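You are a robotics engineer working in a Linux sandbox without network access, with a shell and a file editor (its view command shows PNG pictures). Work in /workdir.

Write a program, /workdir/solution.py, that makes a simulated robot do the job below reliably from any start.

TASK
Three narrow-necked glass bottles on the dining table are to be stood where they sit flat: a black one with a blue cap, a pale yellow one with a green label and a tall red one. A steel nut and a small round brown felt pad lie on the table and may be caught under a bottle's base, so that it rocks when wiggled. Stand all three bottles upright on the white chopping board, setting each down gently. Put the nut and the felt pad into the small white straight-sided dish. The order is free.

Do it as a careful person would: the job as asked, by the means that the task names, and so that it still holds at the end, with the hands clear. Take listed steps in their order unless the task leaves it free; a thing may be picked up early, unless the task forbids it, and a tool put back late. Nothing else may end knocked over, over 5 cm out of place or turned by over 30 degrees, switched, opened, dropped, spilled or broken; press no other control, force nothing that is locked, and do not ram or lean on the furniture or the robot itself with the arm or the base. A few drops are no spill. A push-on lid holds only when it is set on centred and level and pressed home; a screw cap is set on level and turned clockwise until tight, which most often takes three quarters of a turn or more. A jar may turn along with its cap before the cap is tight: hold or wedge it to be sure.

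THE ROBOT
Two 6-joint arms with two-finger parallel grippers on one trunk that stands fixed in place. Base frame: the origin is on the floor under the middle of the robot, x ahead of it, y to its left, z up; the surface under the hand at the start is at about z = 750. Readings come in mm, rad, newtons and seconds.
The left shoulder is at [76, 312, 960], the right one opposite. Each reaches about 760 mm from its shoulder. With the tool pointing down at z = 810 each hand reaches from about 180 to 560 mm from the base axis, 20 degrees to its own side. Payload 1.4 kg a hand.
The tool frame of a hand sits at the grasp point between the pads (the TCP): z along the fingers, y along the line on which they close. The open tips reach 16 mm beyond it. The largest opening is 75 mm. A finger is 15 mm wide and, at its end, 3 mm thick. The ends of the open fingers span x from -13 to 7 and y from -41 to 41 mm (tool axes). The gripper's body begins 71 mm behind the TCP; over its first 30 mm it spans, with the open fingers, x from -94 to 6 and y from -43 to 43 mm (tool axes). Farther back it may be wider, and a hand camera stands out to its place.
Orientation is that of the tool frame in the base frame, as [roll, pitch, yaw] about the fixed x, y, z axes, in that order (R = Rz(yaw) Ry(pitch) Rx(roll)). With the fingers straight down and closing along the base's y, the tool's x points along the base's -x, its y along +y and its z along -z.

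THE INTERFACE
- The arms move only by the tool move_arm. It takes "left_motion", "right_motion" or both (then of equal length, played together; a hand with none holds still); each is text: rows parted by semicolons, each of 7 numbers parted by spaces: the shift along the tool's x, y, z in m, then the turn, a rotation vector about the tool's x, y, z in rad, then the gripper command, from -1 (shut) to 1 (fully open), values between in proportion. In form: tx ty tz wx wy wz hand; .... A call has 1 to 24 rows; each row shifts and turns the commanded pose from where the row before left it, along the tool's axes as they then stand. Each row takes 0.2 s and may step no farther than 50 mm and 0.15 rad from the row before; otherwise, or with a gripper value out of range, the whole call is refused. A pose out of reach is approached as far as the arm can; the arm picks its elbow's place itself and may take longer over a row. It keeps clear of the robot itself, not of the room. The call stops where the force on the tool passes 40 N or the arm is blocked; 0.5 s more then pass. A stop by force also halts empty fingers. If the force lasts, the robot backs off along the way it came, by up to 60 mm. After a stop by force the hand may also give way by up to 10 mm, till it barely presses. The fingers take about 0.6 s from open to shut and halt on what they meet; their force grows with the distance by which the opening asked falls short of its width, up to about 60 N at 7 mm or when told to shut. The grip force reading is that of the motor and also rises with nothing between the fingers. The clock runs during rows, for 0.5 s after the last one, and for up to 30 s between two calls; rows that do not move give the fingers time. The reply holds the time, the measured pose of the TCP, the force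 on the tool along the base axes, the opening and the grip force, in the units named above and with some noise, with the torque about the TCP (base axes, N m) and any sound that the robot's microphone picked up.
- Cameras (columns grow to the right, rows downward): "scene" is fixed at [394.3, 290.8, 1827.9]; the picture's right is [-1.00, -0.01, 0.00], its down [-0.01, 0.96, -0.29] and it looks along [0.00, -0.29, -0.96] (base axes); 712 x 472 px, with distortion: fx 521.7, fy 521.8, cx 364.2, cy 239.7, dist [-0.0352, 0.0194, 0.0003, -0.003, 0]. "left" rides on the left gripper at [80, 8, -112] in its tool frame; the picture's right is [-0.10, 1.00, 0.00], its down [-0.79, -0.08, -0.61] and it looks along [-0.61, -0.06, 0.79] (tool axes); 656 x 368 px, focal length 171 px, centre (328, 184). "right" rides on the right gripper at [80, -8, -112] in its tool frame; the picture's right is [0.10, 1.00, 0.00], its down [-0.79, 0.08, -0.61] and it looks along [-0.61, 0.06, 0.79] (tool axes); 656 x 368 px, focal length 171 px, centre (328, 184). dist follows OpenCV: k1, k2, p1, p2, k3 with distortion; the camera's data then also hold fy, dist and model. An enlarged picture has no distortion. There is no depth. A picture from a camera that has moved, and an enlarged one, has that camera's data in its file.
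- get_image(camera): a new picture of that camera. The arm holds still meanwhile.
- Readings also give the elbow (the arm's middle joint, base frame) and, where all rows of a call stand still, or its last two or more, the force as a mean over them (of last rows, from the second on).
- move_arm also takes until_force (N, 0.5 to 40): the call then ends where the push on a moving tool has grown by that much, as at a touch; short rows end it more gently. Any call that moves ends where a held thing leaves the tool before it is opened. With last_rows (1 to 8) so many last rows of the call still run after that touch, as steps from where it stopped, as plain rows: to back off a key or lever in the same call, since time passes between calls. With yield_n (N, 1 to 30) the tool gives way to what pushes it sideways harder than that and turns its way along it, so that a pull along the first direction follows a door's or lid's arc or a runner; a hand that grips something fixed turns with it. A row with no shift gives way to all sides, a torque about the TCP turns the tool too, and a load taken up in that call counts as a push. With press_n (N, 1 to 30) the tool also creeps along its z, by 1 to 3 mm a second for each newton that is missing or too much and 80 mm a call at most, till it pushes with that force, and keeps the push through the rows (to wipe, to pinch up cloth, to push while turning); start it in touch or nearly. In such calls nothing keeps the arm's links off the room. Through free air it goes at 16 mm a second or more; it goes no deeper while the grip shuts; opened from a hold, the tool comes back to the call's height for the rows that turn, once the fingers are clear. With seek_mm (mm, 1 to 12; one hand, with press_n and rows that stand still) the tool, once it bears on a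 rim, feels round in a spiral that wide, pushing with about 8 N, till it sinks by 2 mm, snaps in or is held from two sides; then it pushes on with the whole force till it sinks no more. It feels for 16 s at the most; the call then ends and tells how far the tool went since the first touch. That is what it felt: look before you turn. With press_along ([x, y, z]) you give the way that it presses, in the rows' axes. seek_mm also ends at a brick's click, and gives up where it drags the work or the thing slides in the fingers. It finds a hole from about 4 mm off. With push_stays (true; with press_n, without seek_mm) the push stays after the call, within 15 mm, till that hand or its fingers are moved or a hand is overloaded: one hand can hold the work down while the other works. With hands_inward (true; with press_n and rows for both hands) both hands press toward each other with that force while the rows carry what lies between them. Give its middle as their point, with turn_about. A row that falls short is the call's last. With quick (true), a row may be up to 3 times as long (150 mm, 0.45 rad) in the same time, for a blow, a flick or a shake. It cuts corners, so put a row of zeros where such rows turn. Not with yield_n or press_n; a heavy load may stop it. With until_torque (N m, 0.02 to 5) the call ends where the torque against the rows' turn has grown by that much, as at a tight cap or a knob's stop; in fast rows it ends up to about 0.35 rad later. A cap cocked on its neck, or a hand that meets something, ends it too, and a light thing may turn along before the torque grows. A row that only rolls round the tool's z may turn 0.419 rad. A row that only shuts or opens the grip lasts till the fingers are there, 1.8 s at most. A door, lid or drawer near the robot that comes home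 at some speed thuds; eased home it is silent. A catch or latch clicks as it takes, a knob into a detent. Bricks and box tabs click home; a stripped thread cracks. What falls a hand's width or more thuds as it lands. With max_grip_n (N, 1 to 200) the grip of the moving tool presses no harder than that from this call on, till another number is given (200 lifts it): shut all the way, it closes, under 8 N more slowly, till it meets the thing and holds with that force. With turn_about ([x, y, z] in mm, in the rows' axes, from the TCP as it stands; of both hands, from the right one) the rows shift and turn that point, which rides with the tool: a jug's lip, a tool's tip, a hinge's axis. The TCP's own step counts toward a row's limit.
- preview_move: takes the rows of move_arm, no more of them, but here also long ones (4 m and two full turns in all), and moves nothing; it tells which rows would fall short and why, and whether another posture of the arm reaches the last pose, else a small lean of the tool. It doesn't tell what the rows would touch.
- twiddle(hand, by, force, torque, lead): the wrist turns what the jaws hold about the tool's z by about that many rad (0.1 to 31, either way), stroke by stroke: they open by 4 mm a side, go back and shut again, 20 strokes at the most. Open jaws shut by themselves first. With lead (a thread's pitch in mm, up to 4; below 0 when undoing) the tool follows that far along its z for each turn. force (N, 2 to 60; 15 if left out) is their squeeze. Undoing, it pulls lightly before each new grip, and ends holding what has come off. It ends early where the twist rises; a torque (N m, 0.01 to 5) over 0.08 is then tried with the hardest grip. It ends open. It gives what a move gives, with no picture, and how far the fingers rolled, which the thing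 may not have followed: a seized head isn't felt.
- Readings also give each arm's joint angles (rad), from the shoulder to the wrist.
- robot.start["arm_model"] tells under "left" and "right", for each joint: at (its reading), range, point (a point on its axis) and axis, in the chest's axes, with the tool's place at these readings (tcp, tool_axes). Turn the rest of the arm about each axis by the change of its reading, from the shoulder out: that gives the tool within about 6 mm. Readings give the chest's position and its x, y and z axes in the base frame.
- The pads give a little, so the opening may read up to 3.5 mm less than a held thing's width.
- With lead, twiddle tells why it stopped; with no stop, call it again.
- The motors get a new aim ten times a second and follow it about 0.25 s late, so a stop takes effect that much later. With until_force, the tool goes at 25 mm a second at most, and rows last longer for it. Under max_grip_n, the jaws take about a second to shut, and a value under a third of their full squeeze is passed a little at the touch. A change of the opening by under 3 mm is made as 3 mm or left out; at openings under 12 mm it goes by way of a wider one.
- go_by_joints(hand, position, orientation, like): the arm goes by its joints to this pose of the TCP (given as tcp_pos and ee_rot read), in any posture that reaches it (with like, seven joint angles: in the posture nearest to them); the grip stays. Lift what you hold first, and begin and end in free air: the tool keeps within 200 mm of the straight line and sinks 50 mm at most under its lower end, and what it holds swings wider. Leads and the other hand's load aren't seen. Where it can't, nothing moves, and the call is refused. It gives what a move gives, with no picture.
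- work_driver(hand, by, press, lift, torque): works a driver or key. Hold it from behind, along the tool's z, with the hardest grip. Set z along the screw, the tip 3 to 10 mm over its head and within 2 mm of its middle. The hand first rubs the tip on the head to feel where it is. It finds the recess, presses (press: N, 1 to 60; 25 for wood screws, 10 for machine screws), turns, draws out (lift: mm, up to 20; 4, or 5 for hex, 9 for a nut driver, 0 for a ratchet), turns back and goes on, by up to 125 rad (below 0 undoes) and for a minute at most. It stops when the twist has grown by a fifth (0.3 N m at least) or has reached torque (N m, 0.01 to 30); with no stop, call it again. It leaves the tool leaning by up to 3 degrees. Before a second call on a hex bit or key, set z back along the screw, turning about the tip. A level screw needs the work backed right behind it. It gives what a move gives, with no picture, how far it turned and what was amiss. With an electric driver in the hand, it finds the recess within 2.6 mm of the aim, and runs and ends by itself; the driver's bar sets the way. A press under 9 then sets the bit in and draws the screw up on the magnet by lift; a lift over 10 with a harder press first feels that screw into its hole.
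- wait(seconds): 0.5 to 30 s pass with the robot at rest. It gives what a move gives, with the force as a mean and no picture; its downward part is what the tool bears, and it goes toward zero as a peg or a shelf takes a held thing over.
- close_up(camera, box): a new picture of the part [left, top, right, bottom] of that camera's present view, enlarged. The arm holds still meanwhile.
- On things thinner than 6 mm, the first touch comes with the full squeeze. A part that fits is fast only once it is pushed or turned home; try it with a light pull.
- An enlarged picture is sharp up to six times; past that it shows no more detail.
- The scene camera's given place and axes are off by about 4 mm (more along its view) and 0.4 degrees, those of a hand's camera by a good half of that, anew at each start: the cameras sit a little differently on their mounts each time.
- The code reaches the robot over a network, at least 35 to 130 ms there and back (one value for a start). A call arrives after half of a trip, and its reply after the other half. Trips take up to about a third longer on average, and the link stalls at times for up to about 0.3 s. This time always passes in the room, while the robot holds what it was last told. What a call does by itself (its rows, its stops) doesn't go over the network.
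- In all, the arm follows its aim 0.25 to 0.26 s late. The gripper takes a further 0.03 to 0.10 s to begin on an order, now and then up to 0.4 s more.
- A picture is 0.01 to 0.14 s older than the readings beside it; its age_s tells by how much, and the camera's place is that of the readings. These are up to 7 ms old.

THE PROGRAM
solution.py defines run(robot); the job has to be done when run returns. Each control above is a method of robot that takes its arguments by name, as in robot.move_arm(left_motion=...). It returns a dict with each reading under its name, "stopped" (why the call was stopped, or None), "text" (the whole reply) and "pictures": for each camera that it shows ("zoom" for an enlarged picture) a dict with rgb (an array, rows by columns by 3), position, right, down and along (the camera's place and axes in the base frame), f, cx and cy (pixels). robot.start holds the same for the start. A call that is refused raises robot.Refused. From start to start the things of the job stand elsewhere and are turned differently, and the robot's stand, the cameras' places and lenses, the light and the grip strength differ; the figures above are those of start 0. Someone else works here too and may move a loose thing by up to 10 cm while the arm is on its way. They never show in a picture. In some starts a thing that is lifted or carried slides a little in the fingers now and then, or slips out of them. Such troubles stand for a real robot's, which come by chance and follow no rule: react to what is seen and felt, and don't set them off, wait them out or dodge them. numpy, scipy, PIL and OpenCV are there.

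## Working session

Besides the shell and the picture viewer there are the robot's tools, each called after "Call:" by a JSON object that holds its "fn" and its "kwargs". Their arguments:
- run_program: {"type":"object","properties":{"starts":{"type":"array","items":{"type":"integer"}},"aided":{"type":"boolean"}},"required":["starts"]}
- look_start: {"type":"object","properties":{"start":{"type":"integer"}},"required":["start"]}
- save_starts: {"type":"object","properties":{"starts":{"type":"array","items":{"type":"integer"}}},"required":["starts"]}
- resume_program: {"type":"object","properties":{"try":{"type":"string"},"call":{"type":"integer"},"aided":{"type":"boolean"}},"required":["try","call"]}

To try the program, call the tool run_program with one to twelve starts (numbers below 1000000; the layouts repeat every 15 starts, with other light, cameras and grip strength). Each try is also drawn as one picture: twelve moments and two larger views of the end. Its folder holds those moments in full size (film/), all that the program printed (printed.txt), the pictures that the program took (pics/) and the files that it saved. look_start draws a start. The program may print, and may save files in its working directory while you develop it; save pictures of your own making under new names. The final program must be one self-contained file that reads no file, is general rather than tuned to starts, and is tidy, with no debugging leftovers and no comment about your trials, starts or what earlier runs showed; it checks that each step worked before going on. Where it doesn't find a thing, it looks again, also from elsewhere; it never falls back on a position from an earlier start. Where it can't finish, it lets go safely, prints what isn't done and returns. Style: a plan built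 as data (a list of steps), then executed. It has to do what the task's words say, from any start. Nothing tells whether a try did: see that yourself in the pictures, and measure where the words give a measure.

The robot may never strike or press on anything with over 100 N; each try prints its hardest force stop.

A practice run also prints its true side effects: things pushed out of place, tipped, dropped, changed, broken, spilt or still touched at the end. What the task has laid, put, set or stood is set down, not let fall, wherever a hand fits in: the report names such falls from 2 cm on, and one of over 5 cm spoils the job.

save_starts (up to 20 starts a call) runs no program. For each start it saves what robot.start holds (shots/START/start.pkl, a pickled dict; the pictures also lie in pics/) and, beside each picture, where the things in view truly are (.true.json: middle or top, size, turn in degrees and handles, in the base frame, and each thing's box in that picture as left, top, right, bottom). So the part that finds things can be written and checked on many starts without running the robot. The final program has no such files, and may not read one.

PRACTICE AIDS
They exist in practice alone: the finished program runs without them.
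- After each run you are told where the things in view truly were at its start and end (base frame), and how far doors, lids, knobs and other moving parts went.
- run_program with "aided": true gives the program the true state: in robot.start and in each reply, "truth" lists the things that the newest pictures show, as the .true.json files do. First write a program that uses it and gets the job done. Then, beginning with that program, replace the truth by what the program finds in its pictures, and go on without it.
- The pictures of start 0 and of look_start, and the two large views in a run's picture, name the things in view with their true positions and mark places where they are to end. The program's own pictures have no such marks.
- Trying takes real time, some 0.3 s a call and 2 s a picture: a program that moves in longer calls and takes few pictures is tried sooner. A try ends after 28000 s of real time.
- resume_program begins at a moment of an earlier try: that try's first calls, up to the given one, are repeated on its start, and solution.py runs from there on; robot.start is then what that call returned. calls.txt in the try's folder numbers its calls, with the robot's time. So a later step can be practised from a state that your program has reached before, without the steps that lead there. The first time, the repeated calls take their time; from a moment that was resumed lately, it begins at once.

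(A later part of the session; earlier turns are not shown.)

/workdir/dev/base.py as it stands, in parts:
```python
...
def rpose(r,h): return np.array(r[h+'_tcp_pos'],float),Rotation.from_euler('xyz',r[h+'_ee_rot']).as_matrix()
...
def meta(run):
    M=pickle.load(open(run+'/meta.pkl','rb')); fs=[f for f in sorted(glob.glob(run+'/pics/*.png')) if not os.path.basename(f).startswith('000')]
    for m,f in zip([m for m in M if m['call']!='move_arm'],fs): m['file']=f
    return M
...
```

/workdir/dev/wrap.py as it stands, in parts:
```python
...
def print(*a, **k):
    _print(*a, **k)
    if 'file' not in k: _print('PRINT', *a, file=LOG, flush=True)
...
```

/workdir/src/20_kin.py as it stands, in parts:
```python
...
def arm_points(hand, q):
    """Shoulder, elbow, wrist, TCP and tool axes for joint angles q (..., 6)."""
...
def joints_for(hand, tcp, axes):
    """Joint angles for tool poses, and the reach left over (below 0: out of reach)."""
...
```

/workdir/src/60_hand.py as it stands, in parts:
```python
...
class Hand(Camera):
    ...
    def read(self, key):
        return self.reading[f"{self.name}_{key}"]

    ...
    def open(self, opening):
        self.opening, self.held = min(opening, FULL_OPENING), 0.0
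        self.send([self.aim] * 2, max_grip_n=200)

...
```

Call:
{"fn": "run_program", "kwargs": {"starts": [14,11,15,16,17,19,20,23,25,28], "aided": true}}

```text
start 14: the program ran to its end; ended at 285 s after 246 calls; force stops 0; side effects: none; picture: runs/012_start14/film.png
truly, at the start (base frame, mm): soy sauce bottle middle [321.0, 297.0, 835.0], turned 147.0 degrees; chopping board middle [590.0, 70.0, 755.0], turned -90.0 degrees; steel nut middle [454.0, 174.0, 753.0], turned -46.0 degrees; ramekin middle [338.0, -37.0, 773.0], turned -59.0 degrees; salad dressing bottle middle [338.0, -205.0, 845.0], turned 174.0 degrees; felt pad middle [306.0, -134.0, 752.0], turned 42.0 degrees; rosehip syrup bottle middle [566.0, 275.0, 875.0], turned -99.0 degrees; egg cup middle [600.0, -350.0, 776.0], turned -90.0 degrees
truly, at the end (base frame, mm): soy sauce bottle middle [553.0, 155.0, 846.0], turned 124.0 degrees; chopping board middle [590.0, 70.0, 755.0], turned -90.0 degrees; steel nut middle [336.0, -34.0, 761.0], turned 18.0 degrees; ramekin middle [338.0, -36.0, 773.0], turned -59.0 degrees; salad dressing bottle middle [547.0, 44.0, 856.0], turned -148.0 degrees; felt pad middle [331.0, -27.0, 756.0], turned 139.0 degrees; rosehip syrup bottle middle [637.0, 101.0, 886.0], turned -117.0 degrees
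red bottle: the left hand lost its grip
Done: the bottles stand on the board, and the nut and the felt pad lie in the dish.

start 11: the program ran to its end; ended at 467 s after 376 calls; force stops 0; side effects: none; picture: runs/012_start11/film.png
truly, at the start (base frame, mm): soy sauce bottle middle [467.0, 206.0, 835.0], turned 153.0 degrees; chopping board middle [629.0, -37.0, 755.0], turned -98.0 degrees; steel nut middle [457.0, -62.0, 753.0], turned -90.0 degrees; ramekin middle [383.0, -42.0, 773.0], turned 69.0 degrees; salad dressing bottle middle [326.0, -307.0, 845.0], turned -74.0 degrees; felt pad middle [530.0, -255.0, 752.0], turned 119.0 degrees; rosehip syrup bottle middle [663.0, 194.0, 875.0], turned 70.0 degrees; used cereal bowl middle [600.0, 350.0, 780.0], turned -90.0 degrees
truly, at the end (base frame, mm): soy sauce bottle middle [672.0, -20.0, 846.0], turned 127.0 degrees; chopping board middle [629.0, -37.0, 755.0], turned -97.0 degrees; steel nut middle [457.0, -62.0, 753.0], turned -90.0 degrees; ramekin middle [383.0, -42.0, 773.0], turned 69.0 degrees; salad dressing bottle middle [557.0, -87.0, 856.0], turned -55.0 degrees; felt pad middle [381.0, -42.0, 756.0], turned -148.0 degrees; rosehip syrup bottle middle [594.0, 31.0, 886.0], turned 55.0 degrees
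yellow bottle: the left hand lost its grip
red bottle: the left hand lost its grip
nut: stopped in row 2 (right hand): the arm was blocked (forearm on something outside); the commanded pose is now the measured one
nut: stopped in row 2 (right hand): the arm was blocked (forearm on something outside); the commanded pose is now the measured one
nut: stopped in row 2 (right hand): the arm was blocked (forearm on something outside); the commanded pose is now the measured one
nut: stopped in row 2 (right hand): the arm was blocked (forearm on something outside); the commanded pose is now the measured one
nut: stopped in row 2 (right hand): the arm was blocked (forearm on something outside); the commanded pose is now the measured one
nut: stopped in row 2 (right hand): the arm was blocked (forearm on something outside); the commanded pose is now the measured one
Not done: the nut is not in the dish.

start 15: the program ran to its end; ended at 220 s after 202 calls; force stops 0; side effects: none; picture: runs/012_start15/film.png
truly, at the start (base frame, mm): soy sauce bottle middle [423.0, 269.0, 835.0], turned -45.0 degrees; chopping board middle [582.0, 63.0, 755.0], turned 85.0 degrees; steel nut middle [398.0, -16.0, 753.0], turned 4.0 degrees; ramekin middle [325.0, 73.0, 773.0], turned -121.0 degrees; salad dressing bottle middle [411.0, -239.0, 845.0], turned -138.0 degrees; felt pad middle [506.0, -228.0, 752.0], turned -155.0 degrees; rosehip syrup bottle middle [586.0, 278.0, 875.0], turned 102.0 degrees; used cereal bowl middle [600.0, 400.0, 780.0], turned -90.0 degrees
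truly, at the end (base frame, mm): soy sauce bottle middle [547.0, 110.0, 846.0], turned -62.0 degrees; chopping board middle [582.0, 63.0, 755.0], turned 85.0 degrees; steel nut middle [322.0, 77.0, 761.0], turned 48.0 degrees; ramekin middle [325.0, 73.0, 773.0], turned -121.0 degrees; salad dressing bottle middle [530.0, 1.0, 856.0], turned -114.0 degrees; felt pad middle [324.0, 70.0, 756.0], turned -111.0 degrees; rosehip syrup bottle middle [622.0, 53.0, 886.0], turned 80.0 degrees
Done: the bottles stand on the board, and the nut and the felt pad lie in the dish.

start 16: the program ran to its end; ended at 259 s after 228 calls; force stops 0; side effects: none; picture: runs/012_start16/film.png
truly, at the start (base frame, mm): soy sauce bottle middle [414.0, 216.0, 835.0], turned 46.0 degrees; chopping board middle [633.0, 58.0, 755.0], turned 3.0 degrees; steel nut middle [328.0, 60.0, 753.0], turned 49.0 degrees; ramekin middle [312.0, -130.0, 773.0], turned -10.0 degrees; salad dressing bottle middle [330.0, -327.0, 845.0], turned -176.0 degrees; felt pad middle [488.0, -301.0, 752.0], turned -66.0 degrees; rosehip syrup bottle middle [553.0, 230.0, 875.0], turned 31.0 degrees; used cereal bowl middle [600.0, 400.0, 780.0], turned -90.0 degrees
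truly, at the end (base frame, mm): soy sauce bottle middle [548.0, 99.0, 846.0], turned 37.0 degrees; chopping board middle [633.0, 58.0, 755.0], turned 3.0 degrees; steel nut middle [307.0, -126.0, 761.0], turned 29.0 degrees; ramekin middle [312.0, -130.0, 773.0], turned -10.0 degrees; salad dressing bottle middle [584.0, 23.0, 856.0], turned -137.0 degrees; felt pad middle [308.0, -134.0, 756.0], turned -40.0 degrees; rosehip syrup bottle middle [645.0, 100.0, 886.0], turned 20.0 degrees
felt pad: the felt pad is not where it was seen
Done: the bottles stand on the board, and the nut and the felt pad lie in the dish.

start 17: the program ran to its end; ended at 222 s after 204 calls; force stops 0; side effects: none; picture: runs/012_start17/film.png
truly, at the start (base frame, mm): soy sauce bottle middle [404.0, 244.0, 835.0], turned 100.0 degrees; chopping board middle [590.0, -30.0, 755.0], turned -90.0 degrees; steel nut middle [277.0, 132.0, 753.0], turned 101.0 degrees; ramekin middle [395.0, 31.0, 773.0], turned -24.0 degrees; salad dressing bottle middle [389.0, -339.0, 845.0], turned 61.0 degrees; felt pad middle [400.0, -110.0, 752.0], turned -23.0 degrees; rosehip syrup bottle middle [505.0, 256.0, 875.0], turned 96.0 degrees; used cereal bowl middle [600.0, 400.0, 780.0], turned -90.0 degrees
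truly, at the end (base frame, mm): soy sauce bottle middle [552.0, 49.0, 846.0], turned 83.0 degrees; chopping board middle [590.0, -30.0, 755.0], turned -90.0 degrees; steel nut middle [389.0, 33.0, 761.0], turned 99.0 degrees; ramekin middle [395.0, 31.0, 773.0], turned -24.0 degrees; salad dressing bottle middle [555.0, -69.0, 856.0], turned 93.0 degrees; felt pad middle [389.0, 27.0, 756.0], turned -7.0 degrees; rosehip syrup bottle middle [635.0, -1.0, 886.0], turned 74.0 degrees
Done: the bottles stand on the board, and the nut and the felt pad lie in the dish.

start 19: the program ran to its end; ended at 228 s after 218 calls; force stops 0; side effects: none; picture: runs/012_start19/film.png
truly, at the start (base frame, mm): soy sauce bottle middle [396.0, 112.0, 835.0], turned -47.0 degrees; chopping board middle [590.0, -30.0, 755.0], turned -90.0 degrees; steel nut middle [508.0, 188.0, 753.0], turned -43.0 degrees; ramekin middle [300.0, -60.0, 773.0], turned 66.0 degrees; salad dressing bottle middle [472.0, -316.0, 845.0], turned -125.0 degrees; felt pad middle [285.0, -195.0, 752.0], turned -43.0 degrees; rosehip syrup bottle middle [596.0, 231.0, 875.0], turned 151.0 degrees; used cereal bowl middle [600.0, 400.0, 780.0], turned -90.0 degrees
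truly, at the end (base frame, mm): soy sauce bottle middle [552.0, 52.0, 846.0], turned -45.0 degrees; chopping board middle [590.0, -30.0, 755.0], turned -90.0 degrees; steel nut middle [298.0, -58.0, 761.0], turned -125.0 degrees; ramekin middle [300.0, -60.0, 773.0], turned 66.0 degrees; salad dressing bottle middle [551.0, -57.0, 856.0], turned -96.0 degrees; felt pad middle [297.0, -64.0, 756.0], turned 0.0 degrees; rosehip syrup bottle middle [630.0, 7.0, 886.0], turned 131.0 degrees
felt pad: the felt pad is not where it was seen
Done: the bottles stand on the board, and the nut and the felt pad lie in the dish.

start 20: the program ran to its end; ended at 218 s after 200 calls; force stops 0; side effects: none; picture: runs/012_start20/film.png
truly, at the start (base frame, mm): soy sauce bottle middle [342.0, 70.0, 835.0], turned -180.0 degrees; chopping board middle [590.0, -80.0, 755.0], turned -90.0 degrees; steel nut middle [323.0, 169.0, 753.0], turned 43.0 degrees; ramekin middle [297.0, -146.0, 773.0], turned 167.0 degrees; salad dressing bottle middle [487.0, -390.0, 845.0], turned 154.0 degrees; felt pad middle [343.0, -302.0, 752.0], turned -94.0 degrees; rosehip syrup bottle middle [712.0, 180.0, 875.0], turned -117.0 degrees; used cereal bowl middle [600.0, 350.0, 780.0], turned -90.0 degrees
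truly, at the end (base frame, mm): soy sauce bottle middle [556.0, -50.0, 846.0], turned -176.0 degrees; chopping board middle [590.0, -80.0, 755.0], turned -90.0 degrees; steel nut middle [297.0, -140.0, 760.0], turned 3.0 degrees; ramekin middle [297.0, -146.0, 773.0], turned 167.0 degrees; salad dressing bottle middle [633.0, -108.0, 856.0], turned -176.0 degrees; felt pad middle [294.0, -154.0, 756.0], turned -46.0 degrees; rosehip syrup bottle middle [641.0, 3.0, 886.0], turned -134.0 degrees
Done: the bottles stand on the board, and the nut and the felt pad lie in the dish.

start 23: the program ran to its end; ended at 244 s after 223 calls; force stops 0; side effects: none; picture: runs/012_start23/film.png
truly, at the start (base frame, mm): soy sauce bottle middle [301.0, 165.0, 835.0], turned 91.0 degrees; chopping board middle [579.0, 25.0, 755.0], turned -91.0 degrees; steel nut middle [413.0, 296.0, 753.0], turned -90.0 degrees; ramekin middle [353.0, 68.0, 773.0], turned 62.0 degrees; salad dressing bottle middle [369.0, -60.0, 845.0], turned -9.0 degrees; felt pad middle [353.0, -257.0, 752.0], turned 67.0 degrees; rosehip syrup bottle middle [546.0, 246.0, 875.0], turned -99.0 degrees
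truly, at the end (base frame, mm): soy sauce bottle middle [540.0, 115.0, 846.0], turned 69.0 degrees; chopping board middle [579.0, 25.0, 755.0], turned -91.0 degrees; steel nut middle [349.0, 69.0, 761.0], turned -129.0 degrees; ramekin middle [353.0, 68.0, 773.0], turned 62.0 degrees; salad dressing bottle middle [527.0, -16.0, 856.0], turned 8.0 degrees; felt pad middle [352.0, 63.0, 756.0], turned 110.0 degrees; rosehip syrup bottle middle [622.0, 51.0, 886.0], turned -116.0 degrees
Done: the bottles stand on the board, and the nut and the felt pad lie in the dish.

start 25: the program ran to its end; ended at 252 s after 229 calls; force stops 0; side effects: none; picture: runs/012_start25/film.png
truly, at the start (base frame, mm): soy sauce bottle middle [442.0, 110.0, 835.0], turned 25.0 degrees; chopping board middle [590.0, 20.0, 755.0], turned -90.0 degrees; steel nut middle [340.0, 116.0, 753.0], turned 70.0 degrees; ramekin middle [425.0, -88.0, 773.0], turned 71.0 degrees; salad dressing bottle middle [297.0, -215.0, 845.0], turned -123.0 degrees; felt pad middle [450.0, -256.0, 752.0], turned -94.0 degrees; rosehip syrup bottle middle [717.0, 272.0, 875.0], turned -41.0 degrees; used cereal bowl middle [600.0, 450.0, 780.0], turned -90.0 degrees
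truly, at the end (base frame, mm): soy sauce bottle middle [550.0, 55.0, 846.0], turned 24.0 degrees; chopping board middle [590.0, 20.0, 755.0], turned -90.0 degrees; steel nut middle [422.0, -94.0, 761.0], turned 54.0 degrees; ramekin middle [425.0, -88.0, 773.0], turned 70.0 degrees; salad dressing bottle middle [587.0, -24.0, 856.0], turned -74.0 degrees; felt pad middle [423.0, -93.0, 756.0], turned -71.0 degrees; rosehip syrup bottle middle [630.0, 102.0, 886.0], turned -57.0 degrees
nut: the nut is not where it was seen
Done: the bottles stand on the board, and the nut and the felt pad lie in the dish.

start 28: the program ran to its end; ended at 219 s after 211 calls; force stops 0; side effects: none; picture: runs/012_start28/film.png
truly, at the start (base frame, mm): soy sauce bottle middle [354.0, 91.0, 835.0], turned 149.0 degrees; chopping board middle [619.0, 1.0, 755.0], turned 85.0 degrees; steel nut middle [323.0, 16.0, 753.0], turned 35.0 degrees; ramekin middle [339.0, -58.0, 773.0], turned 15.0 degrees; salad dressing bottle middle [347.0, -168.0, 845.0], turned 133.0 degrees; felt pad middle [495.0, -237.0, 752.0], turned 9.0 degrees; rosehip syrup bottle middle [610.0, 239.0, 875.0], turned 39.0 degrees; used cereal bowl middle [600.0, 400.0, 780.0], turned -90.0 degrees
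truly, at the end (base frame, mm): soy sauce bottle middle [664.0, -38.0, 846.0], turned 120.0 degrees; chopping board middle [619.0, 1.0, 755.0], turned 85.0 degrees; steel nut middle [340.0, -60.0, 761.0], turned -4.0 degrees; ramekin middle [339.0, -58.0, 773.0], turned 15.0 degrees; salad dressing bottle middle [572.0, -83.0, 856.0], turned 155.0 degrees; felt pad middle [337.0, -60.0, 756.0], turned 42.0 degrees; rosehip syrup bottle middle [586.0, 33.0, 886.0], turned 18.0 degrees
Done: the bottles stand on the board, and the nut and the felt pad lie in the dish.
```

```bash
cd /workdir && grep -m1 -B3 -A9 "== nut" runs/012_start11/log.txt | cut -c1-200; python3 - <<'E'
exec(open('/workdir/dev/base.py').read())
M=meta('/workdir/runs/012_start11')
m=[m for m in M if m['text'] and 'forearm' in m['text']][0]; L=m['last']; print({k:L[k] for k in L if k.startswith('right')})
q=joints_for('right',*rpose(L,'right'))[0]; print(q,arm_points('right',q)[:4])
E
ls runs/012_start11/film
```

```text
      scores sma 0.83
245 SURVEY dis [384 -42]1 bla [673 -21]2 yel [558 -91]2 red [595  30]1 fel [381 -43]1 nut [458 -63]1 board (array([628., -40.]), 264, 140) clutter 7
      scores boa 0.75 dis 0.97 bot 0.84 bot 0.84 bot 0.83 sma 0.86 sma 0.94
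== nut right [136.  65.  38.  76.]  74
249 sight sma 0.94 miss [ 0.6 -4.2  8.4] rel [23.9  1.5 74.8] off [ -3  11 -12  17  -8 -57] | [457 -62 750 756] t0
   STOP 252 stopped in row 2 (right hand): the arm was blocked (forearm on something outside); the commanded pose is now the measured one
PRINT nut: stopped in row 2 (right hand): the arm was blocked (forearm on something outside); the commanded pose is now the measured one
252 TROUBLE   [480.3 -56.2 801.8] e [-0. -0.  0.] w 0.0 0.0 op 50.0 | [457 -62 750 756] t0
252 to open   [480.3 -56.2 801.8] e [-0. -0.  0.] w 0.0 0.0 op 50.0 | [457 -62 750 756] t0
253 opened    [479.8 -56.3 801.7] e [-0.5 -0.1 -0.1] w 0.0 -0.1 op 50.0 | [457 -62 750 756] t0
254 backed    [477.  -58.3 865.6] e [-2.8 -2.  -6.1] w 0.0 0.5 op 50.0 | [457 -62 750 756] t0
265 SURVEY dis [384 -42]1 bla [673 -21]2 yel [558 -91]2 red [595  30]1 fel [381 -43]1 nut [458 -63]1 board (array([628., -40.]), 264, 140) clutter 7
      scores boa 0.75 dis 0.97 bot 0.84 bot 0.85 bot 0.83 sma 0.87 sma 0.94
00_0s.png
01_30s.png
02_52s.png
03_90s.png
04_116s.png
05_153s.png
06_190s.png
07_249s.png
08_294s.png
09_392s.png
10_435s.png
11_467s.pngTraceback (most recent call last):
  File "<stdin>", line 3, in <module>
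IndexError: list index out of range
```

View /workdir/runs/012_start11/film.png

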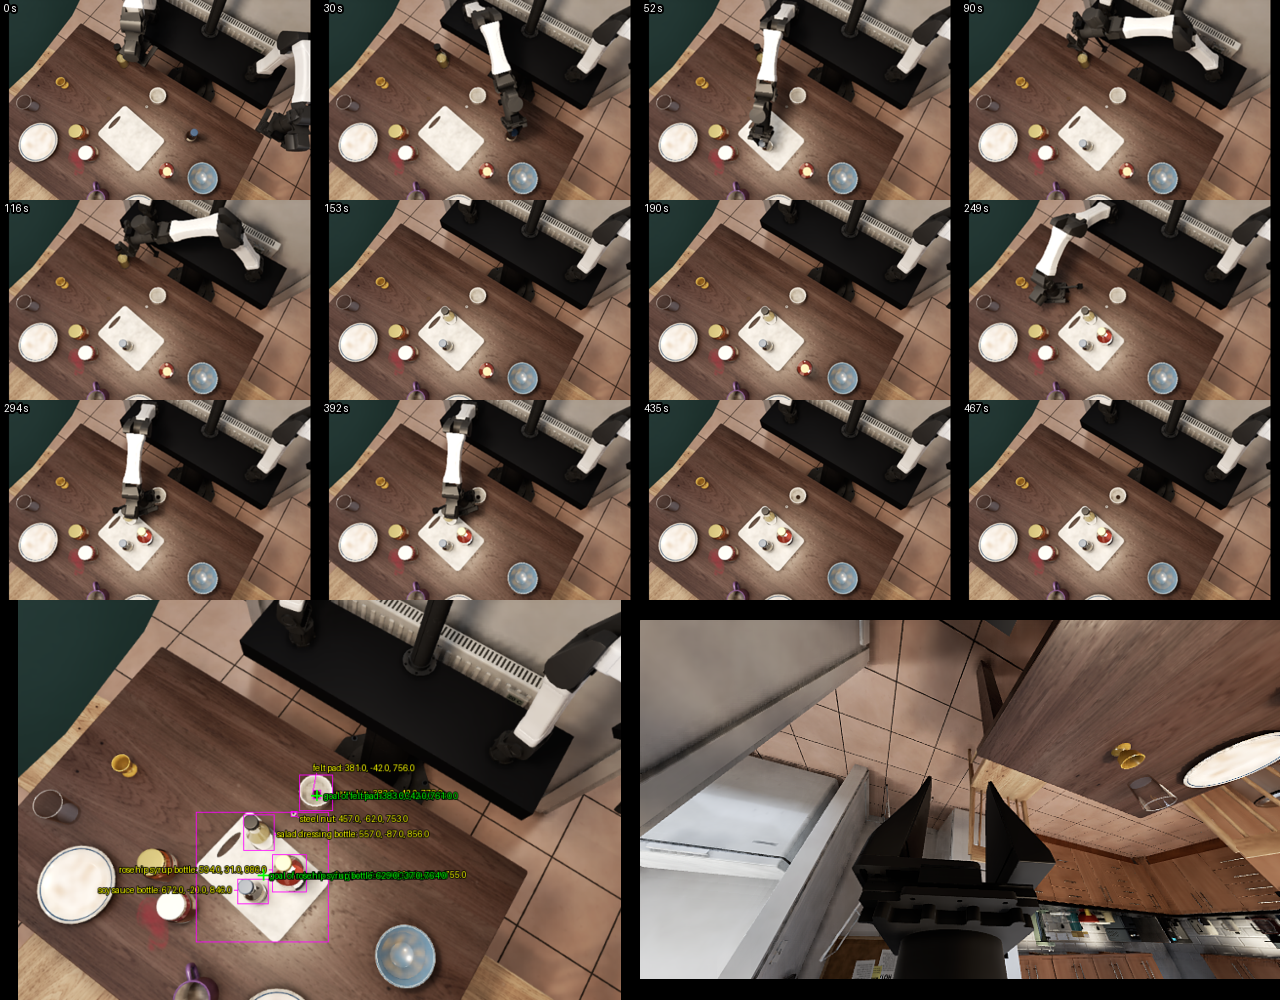

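```bash
cd /workdir; ls; ls src dev runs; wc -l src/*; cat dev/mk.sh; cat src/10_head* src/20_kin* src/30_plan*
```

```text
__pycache__
dev
m0.png
m1.png
m2.png
m3.png
pics
runs
shots
solution.py
src
start0
dev:
a1.py
base.py
e1.py
e2.py
e3.py
e4.py
ed.py
fit.py
fr.py
kin.py
manh.py
mk.sh
mk3.sh
plans.py
rec.py
t.py
t_cap.py
t_ekf.py
t_scene.py
t_small.py
truth.py
wrap.py

runs:
002_start12
002_start6
003_start12
003_start6
004_start3
005_start0
006_start1
006_start2
007_start1
008_start1
008_start3
008_start4
008_start5
008_start6
008_start7
009_start10
009_start11
009_start12
009_start13
009_start14
009_start15
009_start16
009_start21
009_start8
009_start9
010_start3
010_start9
011_start11
011_start12
011_start14
011_start6
011_start7
011_start9
012_start11
012_start14
012_start15
012_start16
012_start17
012_start19
012_start20
012_start23
012_start25
012_start28

src:
10_head.py
20_kin.py
30_plan.py
40_cam.py
45_match.py
50_find.py
52_camera.py
55_track.py
60_hand.py
70_job.py
   56 src/10_head.py
  107 src/20_kin.py
  310 src/30_plan.py
   93 src/40_cam.py
   83 src/45_match.py
  163 src/50_find.py
   50 src/52_camera.py
   48 src/55_track.py
  198 src/60_hand.py
  328 src/70_job.py
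 1436 total
cd /workdir
S="src/10_head.py src/20_kin.py src/30_plan.py src/40_cam.py src/45_match.py src/50_find.py src/52_camera.py src/55_track.py src/60_hand.py src/70_job.py"
if [ "$1" = dev ]; then cat $S dev/truth.py dev/rec.py dev/wrap.py $2 > solution.py; else cat $S > solution.py; fi
python3 -m py_compile solution.py; python3 -m pyflakes solution.py 2>/dev/null; date
"""Stand three bottles on the chopping board and put the nut and the felt pad in the dish.

The fixed camera surveys the table, a planner turns the survey into a list of steps, and
each step is guided by a hand camera and checked afterwards.  Units: mm, rad, base frame.
"""
import copy
import itertools
from collections import namedtuple

import cv2
import numpy as np
from scipy import ndimage
from scipy.optimize import least_squares, minimize
from scipy.spatial.transform import Rotation, Slerp

UP = np.array([0.0, 0.0, 1.0])
TABLE = 750.0

Bottle = namedtuple("Bottle", "radius height fill weight cap_colour liquid_colour")
BOTTLES = {"black bottle": Bottle(25, 170, 65, 3.3, "blue", "black"),
           "yellow bottle": Bottle(28, 190, 75, 3.9, "black", "yellow"),
           "red bottle": Bottle(34, 250, 110, 6.0, "yellow", "red")}
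Small = namedtuple("Small", "radius height width")
SMALLS = {"felt pad": Small(10.6, 4, 21), "nut": Small(7.5, 6.5, 13)}
CAP_RADIUS, CAP_HEIGHT = 15.7, 16.3
BOARD_HALF, BOARD_HEIGHT = np.array([140.0, 100.0]), 11.0
BOARD_HOLE = 98.0  # the hand hole lies beyond this, along the board from its middle
DISH_RADIUS, DISH_HEIGHT, DISH_FLOOR = 42.0, 45.0, 6.0
CLUTTER_HEIGHT = 100.0  # allowed for other things on the table


class Trouble(Exception):
    """A step did not work out."""


def unit(v):
    return v / np.linalg.norm(v, axis=-1, keepdims=True)


def rotation(vector):
    return Rotation.from_rotvec(vector).as_matrix()


def rotation_vector(matrix):
    return Rotation.from_matrix(matrix).as_rotvec()


def at_height(xy, z):
    xy = np.asarray(xy, float)[..., :2]
    return np.concatenate([xy, np.broadcast_to(z, xy.shape[:-1])[..., None]], -1)


def heading(angle):
    return np.stack([np.cos(angle), np.sin(angle)], -1)


# ---------------------------------------------------------------- the arms' geometry

ARM_BASE = {"left": np.array([60.0, 300.0, 960.0]), "right": np.array([60.0, -300.0, 960.0])}
SHOULDER, UPPER_ARM, FOREARM, FOREARM_BEND, WRIST = 20.0, 264.0, 252.2, 0.2402, 74.0
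TOOL_LENGTH, TOOL_OFFSET, TIP, FULL_OPENING = 166.3, 44.0, 16.0, 75.0
CAMERA = np.array([80.0, 0.0, -112.0])  # the hand camera in tool axes
JOINT_LOW = np.array([-2.0, -1.536, 0.035, -1.536, -1.536, -2.059])
JOINT_HIGH = np.array([2.0, 2.059, 3.054, 1.536, 1.536, 2.059])
STAND_EDGE = np.array([150.0, 860.0])  # x and z of the upper front edge of the robot's stand
PARK_SWING = {"left": 1.25, "right": -1.25}


def tucked(swing):
    """The posture that holds the hand above the tallest bottle, its camera looking at the table."""
    return np.array([swing, -0.12, 1.6, 1.42, 0.0, 0.0])


def tool_axes(yaw, pitch):
    """Tool axes (columns) with the fingers pitched down by pitch and closing level."""
    yaw, pitch = np.broadcast_arrays(yaw, pitch)
    z = at_height(heading(yaw) * np.cos(pitch)[..., None], -np.sin(pitch))
    y = at_height(heading(yaw + np.pi / 2), 0.0)
    return np.stack([np.cross(y, z), y, z], -1)


def arm_points(hand, q):
    """Shoulder, elbow, wrist, TCP and tool axes for joint angles q (..., 6)."""
    out = at_height(heading(q[..., 0]), 0.0)

    def leaning(angle):
        return np.sin(angle)[..., None] * out + np.cos(angle)[..., None] * UP

    shoulder = ARM_BASE[hand] + SHOULDER * out
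    elbow = shoulder + UPPER_ARM * leaning(q[..., 1])
    wrist = elbow + FOREARM * leaning(q[..., 1] + q[..., 2] - FOREARM_BEND)
    link = leaning(q[..., 1:4].sum(-1))
    hinge = np.cross(link, np.cross(UP, out))
    z = link * np.cos(q[..., 4:5]) + np.cross(hinge, link) * np.sin(q[..., 4:5])
    x = -hinge * np.cos(q[..., 5:6]) - np.cross(z, hinge) * np.sin(q[..., 5:6])
    tcp = wrist + WRIST * link + TOOL_LENGTH * z + TOOL_OFFSET * x
    return shoulder, elbow, wrist, tcp, np.stack([x, np.cross(z, x), z], -1)


def joints_for(hand, tcp, axes):
    """Joint angles for tool poses, and the reach left over (below 0: out of reach)."""
    x, z = axes[..., 0], axes[..., 2]
    centre = tcp - TOOL_LENGTH * z - TOOL_OFFSET * x - ARM_BASE[hand]
    swing = np.arctan2(centre[..., 1], centre[..., 0])
    out = at_height(heading(swing), 0.0)
    lean = np.arctan2((z * out).sum(-1), z[..., 2]) % (2 * np.pi)
    link = np.sin(lean)[..., None] * out + np.cos(lean)[..., None] * UP
    span = centre - WRIST * link - SHOULDER * out
    length = np.linalg.norm(span, axis=-1)
    at_shoulder = np.arccos(np.clip((UPPER_ARM**2 + length**2 - FOREARM**2) / (2 * UPPER_ARM * length), -1, 1))
    at_elbow = np.arccos(np.clip((UPPER_ARM**2 + FOREARM**2 - length**2) / (2 * UPPER_ARM * FOREARM), -1, 1))
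    q1 = np.arctan2((span * out).sum(-1), span[..., 2]) - at_shoulder
    q2 = np.pi - at_elbow + FOREARM_BEND
    hinge = np.cross(link, np.cross(UP, out))
    q4 = np.arctan2((np.cross(link, z) * hinge).sum(-1), (link * z).sum(-1))
    q5 = np.arctan2(-(np.cross(hinge, x) * z).sum(-1), -(hinge * x).sum(-1))
    return np.stack([swing, q1, q2, lean - q1 - q2, q4, q5], -1), UPPER_ARM + FOREARM - length


def hand_spheres(opening):
    """Spheres (x, y, z, radius in tool axes) that wrap the hand and its camera."""
    finger = [(-1, 1, 9, 7), (-7, 4, -6, 12), (-5, 8, -26, 13), (-25, 8, -24, 13), (-8, 13, -50, 16),
              (-36, 12, -45, 16), (-62, 13, -50, 15), (-86, 14, -57, 14)]
    body = [(-16, 24, -78, 26), (-72, 24, -80, 28)]
    pairs = [(x, y + opening / 2, z, r) for x, y, z, r in finger] + body
    middle = [(-44, 0, -112, 34), (-44, 0, -160, 40), (-80, 0, -168, 38), (-44, 0, -205, 40),
              (5, 0, -115, 14), (30, 0, -115, 14), (55, 0, -115, 14), (84, 0, -115, 26)]
    return np.array(pairs + [(x, -y, z, r) for x, y, z, r in pairs] + middle, float)


def arm_spheres(hand, q, opening=FULL_OPENING):
    """Centres and radii of spheres round the hand and, as the last six, round the forearm."""
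    _, elbow, wrist, tcp, axes = arm_points(hand, q)
    spheres = hand_spheres(opening)
    forearm = wrist[..., None, :] + np.linspace(0, 1, 6)[:, None] * (elbow - wrist)[..., None, :]
    centres = np.concatenate([tcp[..., None, :] + spheres[:, :3] @ np.swapaxes(axes, -1, -2), forearm], -2)
    return centres, np.concatenate([spheres[:, 3], np.full(6, 48.0)])


def clearance(hand, q, posts, opening=FULL_OPENING):
    """Least gap between the arm at q (..., 6) and upright posts (x, y, radius, top)."""
    if len(posts) == 0:
        return np.full(q.shape[:-1], 999.0)
    centres, radii = arm_spheres(hand, q, opening)
    aside = np.hypot(centres[..., 0, None] - posts[:, 0], centres[..., 1, None] - posts[:, 1]) - posts[:, 2]
    above = centres[..., 2, None] - posts[:, 3]
    gap = np.hypot(np.maximum(aside, 0), np.maximum(above, 0)) + np.minimum(np.maximum(aside, above), 0)
    return (gap.min(-1) - radii).min(-1)


def own_clearance(hand, q):
    """Least gap between the hand and the robot's own upper arm, shoulder and stand."""
    centres, radii = arm_spheres(hand, q)
    centres, radii = centres[..., :-6, :], radii[:-6]
    shoulder, elbow = (point[..., None, :] for point in arm_points(hand, q)[:2])
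    along = np.clip(((centres - shoulder) * (elbow - shoulder)).sum(-1, keepdims=True) / UPPER_ARM**2, 0, 1)
    upper_arm = np.linalg.norm(centres - shoulder - along * (elbow - shoulder), axis=-1) - 52
    offset = centres - ARM_BASE[hand]
    mount = np.hypot(np.linalg.norm(offset[..., :2], axis=-1), np.maximum(offset[..., 2], 0)) - 70
    stand = np.linalg.norm(np.maximum(centres[..., ::2] - STAND_EDGE, 0), axis=-1) - 10
    return (np.minimum(np.minimum(upper_arm, mount), stand) - radii).min(-1)


# ---------------------------------------------------------------- planning

GRIP_DEPTH = 17.0  # the TCP grips a bottle this far under the top of its cap
BOTTLE_VIEW = 80.0  # stand-off along the fingers from which the hand camera looks at a cap
CARRY_GAP = 12.0  # a carried bottle passes this far above the board
SMALL_VIEW = 70.0  # height of the fingertips for looking at a small thing or at the dish
SMALL_OPENING = 50.0
RIM_PASS = DISH_HEIGHT + 10  # height of the fingertips over the dish's rim
SPOT_GAP = 40.0  # room wanted between bottles on the board
NO_GO = 1000.0

Board = namedtuple("Board", "centre yaw back")  # yaw points to the hand hole; the flat part ends at back behind the middle
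BottleStep = namedtuple("BottleStep", "name hand pitch pick_yaw place_yaw spot cost")
SmallStep = namedtuple("SmallStep", "name hand pick_yaw pick_pitch drop_yaw drop_pitch cost")


class Layout:
    """What a survey found: places by name, the board, and posts for everything else."""

    def __init__(self, places, board, clutter):
        self.places, self.board, self.clutter = places, board, clutter

    def moved(self, name, xy):
        return Layout({**self.places, name: np.asarray(xy)}, self.board, self.clutter)

    def without(self, name):
        return Layout({key: xy for key, xy in self.places.items() if key != name}, self.board, self.clutter)

    def agrees_with(self, other):
        pairs = [(self.places[name], other.places[name]) for name in self.places.keys() & other.places.keys()
                 if name not in SMALLS or not (self.done(name) and other.done(name))]
        return (self.places.keys() == other.places.keys() and self.board is other.board
                and all(np.linalg.norm(here - there) < 10 for here, there in pairs))

    def to_board(self, xy):
        along = heading(self.board.yaw)
        return (xy - self.board.centre) @ np.array([along, [-along[1], along[0]]]).T

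    def from_board(self, uv):
        along = heading(self.board.yaw)
        return self.board.centre + uv @ np.array([along, [-along[1], along[0]]])

    def board_margin(self, xy):
        """Distance from a point to the nearest edge of the board's flat part; below 0 outside."""
        u, v = np.moveaxis(self.to_board(xy), -1, 0)
        return np.minimum(np.minimum(u + self.board.back, BOARD_HOLE - u), BOARD_HALF[1] - abs(v))

    def foot_level(self, xy):
        on_board = self.board is not None and np.all(abs(self.to_board(xy)) < BOARD_HALF)
        return TABLE + BOARD_HEIGHT * on_board

    def done(self, name):
        if name not in self.places:
            return False
        if name in BOTTLES:
            return self.board is not None and self.board_margin(self.places[name]) > BOTTLES[name].radius
        return "dish" in self.places and np.linalg.norm(self.places[name] - self.places["dish"]) < DISH_RADIUS - 4

    def posts(self, *leave_out):
        """The standing things as upright cylinders: x, y, radius, top."""
        posts = []
        for name, xy in self.places.items():
            if name in leave_out:
                continue
            if name in BOTTLES:
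                radius, top = BOTTLES[name].radius, self.foot_level(xy) + BOTTLES[name].height
                posts += [(*xy, radius, top - 90), (*xy, radius / 2 + 9, top - 68), (*xy, CAP_RADIUS, top)]
            elif name == "dish":
                posts.append((*xy, DISH_RADIUS, TABLE + DISH_HEIGHT))
        return np.array(posts).reshape(-1, 4)

    def clutter_near(self, points, distance):
        apart = np.linalg.norm(self.clutter[:, None, :2] - np.reshape(points, (-1, 2)), axis=-1)
        return self.clutter[apart.min(1) < distance]


def shortfall(value, wanted):
    return np.maximum(0.0, 1 - value / wanted) ** 2


def pose_cost(hand, tcp, axes, posts, clutter, opening=FULL_OPENING):
    """Cost of a run of poses (last but one axis): nearness to the arm's limits and to things."""
    q, slack = joints_for(hand, tcp, axes)
    margin = np.minimum(q - JOINT_LOW, JOINT_HIGH - q).min(-1)
    gap = np.minimum(clearance(hand, q, posts, opening), own_clearance(hand, q))
    cost = 20 * shortfall(slack, 30) + 20 * shortfall(margin, 0.3) + 60 * shortfall(gap, 30)
    cost += 10 * np.minimum(shortfall(clearance(hand, q, clutter, opening), 20), 2)
    return (cost + NO_GO * ((slack < 5) | (margin < 0.08) | (gap < 2))).max(-1)


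def along_path(corners, step):
    """Evenly spaced points along a polyline."""
    corners = np.asarray(corners, float)
    run = np.concatenate([[0], np.cumsum(np.linalg.norm(np.diff(corners, axis=0), axis=1))])
    stations = np.linspace(0, run[-1], int(run[-1] / step) + 2)
    return np.stack([np.interp(stations, run, axis) for axis in corners.T], -1)


def low_path(start, end, radius, posts, clutter):
    """Path over the table, with one bend at most, for something of that radius; and its cost."""
    span = end - start
    across = unit(np.array([-span[1], span[0]]) + 1e-9)
    bends = np.array([start + t * span + s * across for t in (0.1, 0.3, 0.5, 0.7, 0.9) for s in range(-160, 161, 20)])
    t = np.linspace(0, 1, 16)[:, None, None]
    points = np.concatenate([start + t * (bends - start), bends + t * (end - bends)])

    def gap_to(things):
        if len(things) == 0:
            return np.full(points.shape[:2], 999.0)
        return (np.linalg.norm(points[:, :, None] - things[:, :2], axis=-1) - things[:, 2]).min(-1) - radius

    gap = gap_to(posts)
    length = np.linalg.norm(bends - start, axis=1) + np.linalg.norm(end - bends, axis=1)
    tightest = min(6.0, gap[0, 0] - 1, gap[-1, 0] - 1)
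    cost = length / 40 + 100 * shortfall(gap, 40).mean(0) + NO_GO * (gap.min(0) < tightest)
    cost += 40 * np.minimum(shortfall(gap_to(clutter), 25), 2).mean(0)
    best = cost.argmin()
    return np.array([start, bends[best], end]), cost[best]


def bottle_path(layout, name, start, spot):
    """Path for a carried bottle and the level of its foot: just over the board where there is room."""
    posts, clutter = layout.posts(name), layout.clutter_near([start, (start + spot) / 2, spot], 220)
    options = []
    for level, extra in ((TABLE + BOARD_HEIGHT + CARRY_GAP, 0), (TABLE + DISH_HEIGHT + 20, 60)):
        path, cost = low_path(start, spot, BOTTLES[name].radius, posts[posts[:, 3] > level - 10], clutter)
        options.append((cost + extra, level, path))
    return min(options, key=lambda option: option[0])


def bearing(hand, xy):
    offset = xy - ARM_BASE[hand][:2]
    return np.arctan2(offset[..., 1], offset[..., 0])


def carry_yaws(hand, points, first, last):
    """Tool yaws along a path: they follow the arm's swing and go over from first to last."""
    swing = bearing(hand, points[:, :2])
    return swing + np.linspace(first - swing[0], last - swing[-1], len(points))


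def plan_bottle(layout, name, spot):
    """The cheapest way to take one bottle to a spot."""
    start, grip = layout.places[name], BOTTLES[name].height - GRIP_DEPTH
    path_cost, level, path = bottle_path(layout, name, start, spot)
    posts, clutter = layout.posts(name), layout.clutter_near(path, 200)
    pitches, turns = np.radians([10, 20, 30, 40, 50, 60]), np.radians([0, 15, -15, 30, -30, 45, -45, 60, -60])
    back = np.array([0, 0.5, 1])[:, None] * BOTTLE_VIEW
    points = at_height(along_path(path, 25), level + grip)
    best = None
    for hand in ARM_BASE:
        ends = []
        for xy, foot in ((start, layout.foot_level(start)), (spot, TABLE + BOARD_HEIGHT)):
            yaws = bearing(hand, xy) + turns
            axes = np.repeat(tool_axes(yaws, pitches[:, None])[:, :, None], len(back), 2)
            cost = pose_cost(hand, at_height(xy, foot + grip) - back * axes[..., 2], axes, posts, clutter)
            cost += 4 * abs(turns)
            ends.append((yaws[cost.argmin(1)], cost.min(1)))
        for pitch, pick_yaw, pick_cost, place_yaw, place_cost in zip(pitches, *ends[0], *ends[1]):
            cost = path_cost + pick_cost + place_cost + 6 * abs(pitch - np.radians(33))
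            if best is None or cost < best.cost:
                axes = tool_axes(carry_yaws(hand, points, pick_yaw, place_yaw), pitch)
                cost += pose_cost(hand, points, axes, posts, clutter, 2 * CAP_RADIUS)
                if best is None or cost < best.cost:
                    best = BottleStep(name, hand, pitch, pick_yaw, place_yaw, spot, cost)
    return best


def spot_sets(layout, names, count):
    """Promising and mutually different sets of spots on the board, one spot for each name."""
    grid = np.array([(u, v) for u in np.arange(-100, 61, 16.0) for v in np.arange(-60, 61, 20.0)])
    grid = layout.from_board(grid)
    others = {name: thing.radius for name, thing in {**BOTTLES, **SMALLS}.items() if name in layout.places.keys() - names}
    cost = np.zeros((len(grid),) * len(names))
    for i, name in enumerate(names):
        radius, start = BOTTLES[name].radius, layout.places[name]
        margin = layout.board_margin(grid) - radius
        own = 60 * shortfall(margin, 32) + NO_GO * (margin < 10) + np.linalg.norm(grid - start, axis=1) / 40
        own += np.maximum(0, np.linalg.norm(grid - ARM_BASE["left" if start[1] > 0 else "right"][:2], axis=1) - 600) / 10
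        for other, size in others.items():
            gap = np.linalg.norm(grid - layout.places[other], axis=1) - radius - size
            own += 60 * shortfall(gap, SPOT_GAP) + NO_GO * (gap < 10)
        cost += own.reshape([-1 if k == i else 1 for k in range(len(names))])
        for j in range(i):
            gap = np.linalg.norm(grid[:, None] - grid, axis=-1) - radius - BOTTLES[names[j]].radius
            pair = 60 * shortfall(gap, SPOT_GAP) + NO_GO * (gap < 10)
            cost += pair.reshape([len(grid) if k in (i, j) else 1 for k in range(len(names))])
    sets = []
    for flat in np.argsort(cost, axis=None)[:3000]:
        spots = grid[list(np.unravel_index(flat, cost.shape))]
        if cost.flat[flat] >= NO_GO or len(sets) == count:
            break
        if all(np.linalg.norm(spots - other, axis=1).max() > 35 for other in sets):
            sets.append(spots)
    return [dict(zip(names, spots)) for spots in sets]


def plan_bottles(layout, names):
    """Steps for the named bottles, in the order and to the spots that leave the most room."""
    best, best_cost = [], np.inf
    for spots in spot_sets(layout, names, 5) if names else []:
        known = {}
        for order in itertools.permutations(names):
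            state, steps = layout, []
            for i, name in enumerate(order):
                key = (name, frozenset(order[:i]))
                if key not in known:
                    known[key] = plan_bottle(state, name, spots[name])
                steps.append(known[key])
                state = state.moved(name, spots[name])
                if sum(step.cost for step in steps) >= best_cost:
                    break
            else:
                best, best_cost = steps, sum(step.cost for step in steps)
    return [step for step in best if step.cost < NO_GO]


def tcp_over(point, axes):
    """The TCP that puts the middle of the fingertips over a point, their lowest corner at its level."""
    return point - TIP * axes[..., 2] + 7 * abs(axes[..., 2, 0])[..., None] * UP


def drop_point(dish, yaw, pitch):
    """Where the fingertips go so that the wedge of the fingers is centred in the dish."""
    return dish - 30 * np.tan(pitch - np.radians(67))[..., None] * heading(yaw)


def sight_cost(tcp, axes, target, posts):
    """Cost of posts in the way of the hand camera, over a run of poses."""
    camera = tcp + axes @ CAMERA
    line = target + np.linspace(0.03, 0.5, 12)[:, None] * (camera - target)[..., None, :]
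    aside = np.linalg.norm(line[..., None, :2] - posts[:, :2], axis=-1) - posts[:, 2]
    gap = np.maximum(aside, line[..., 2:] - posts[:, 3]).min((-1, -2, -3), initial=999)
    return 40 * np.minimum(shortfall(gap, 25), 3)


def plan_small(layout, name):
    """The cheapest way to take the nut or the pad to the dish."""
    start, dish = layout.places[name], layout.places["dish"]
    clutter = layout.clutter_near([start, dish], 200)
    turns, rises = np.radians(np.arange(-105, 106, 15)), np.array([0, 0.5, 1]) * SMALL_VIEW
    best = None
    for hand in ARM_BASE:
        ends = []
        for xy, pitches, weight in ((start, [90, 82, 74, 65, 55, 45], 60), (dish, [76, 68, 84, 60, 50], 10)):
            pitch, turn = (a.ravel() for a in np.meshgrid(np.radians(pitches), turns))
            yaw = bearing(hand, xy) + turn
            axes = np.repeat(tool_axes(yaw, pitch)[:, None], len(rises), 1)
            if xy is start:
                tips, posts, opening = at_height(xy, layout.foot_level(xy)), layout.posts(), SMALL_OPENING
            else:
                tips, posts, opening = at_height(drop_point(xy, yaw, pitch), TABLE + 10)[:, None], layout.posts("dish"), 30
            tcp = tcp_over(tips + rises[:, None] * UP, axes)
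            cost = pose_cost(hand, tcp, axes, posts, clutter, opening) + 3 * abs(turn) + weight * abs(pitch - pitch[0])
            if xy is start:
                cost += sight_cost(tcp, axes, tips, posts)
            ends += [(yaw[cost.argmin()], pitch[cost.argmin()], cost.min())]
        cost = ends[0][2] + ends[1][2]
        if best is None or cost < best.cost:
            best = SmallStep(name, hand, *ends[0][:2], *ends[1][:2], cost)
    return best


def small_path(layout, step, start, dish):
    """Tool poses that carry a small thing low over the table and then just over the dish's rim."""
    end = drop_point(dish, step.drop_yaw, step.drop_pitch)
    across = unit(np.array([start[1] - end[1], end[0] - start[0]]) + 1e-9)
    options = []
    for bend in (0, 50, -50, 100, -100, 160, -160):
        path = along_path([start, (start + end) / 2 + bend * across, end], 12)
        level = TABLE + np.interp(np.linalg.norm(path - dish, axis=1), (65, 100), (RIM_PASS, 25))
        axes = tool_axes(carry_yaws(step.hand, path, step.pick_yaw, step.drop_yaw),
                         np.linspace(step.pick_pitch, step.drop_pitch, len(path)))
        tcp = tcp_over(at_height(path, level), axes)
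        cost = pose_cost(step.hand, tcp, axes, layout.posts("dish"), layout.clutter_near(path, 200), 25)
        options.append((cost + abs(bend) / 20, tcp, axes))
    return min(options, key=lambda option: option[0])


def make_plan(layout, names):
    """The list of steps for the named things: bottles first, as they may stand on the small ones."""
    steps = plan_bottles(layout, [name for name in names if name in BOTTLES]) if layout.board else []
    for step in steps:
        layout = layout.moved(step.name, step.spot)
    if "dish" in layout.places:
        steps += [plan_small(layout, name) for name in names if name in SMALLS]
    return [step for step in steps if step.cost < NO_GO]


def route(hand, first, last, posts):
    """Joint angles along the freest of a few ways from one posture to another."""
    def raised(q, by):
        tcp, axes = arm_points(hand, q)[3:]
        higher, slack = joints_for(hand, tcp + by * UP, axes)
        return [higher] if slack > 3 and np.all((higher > JOINT_LOW + 0.05) & (higher < JOINT_HIGH - 0.05)) else []

    def exits(q):
        return [up + tuck for up in ([], raised(q, 60), raised(q, 130), raised(q, 200)) for tuck in ([], [tucked(q[0])])]

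    best, best_cost = None, np.inf
    for leave, arrive in itertools.product(exits(first), exits(last)):
        q = along_path([first, *leave, *arrive[::-1], last], 0.06)
        cost = 0.1 * len(q)
        for gap, wanted in ((clearance(hand, q, posts), 70), (own_clearance(hand, q), 25)):
            cost += 10 * shortfall(gap, wanted).sum() + NO_GO * (gap.min() < min(8, gap[0], gap[-1]) - 1)
        if cost < best_cost:
            best, best_cost = q, cost
    return best
```

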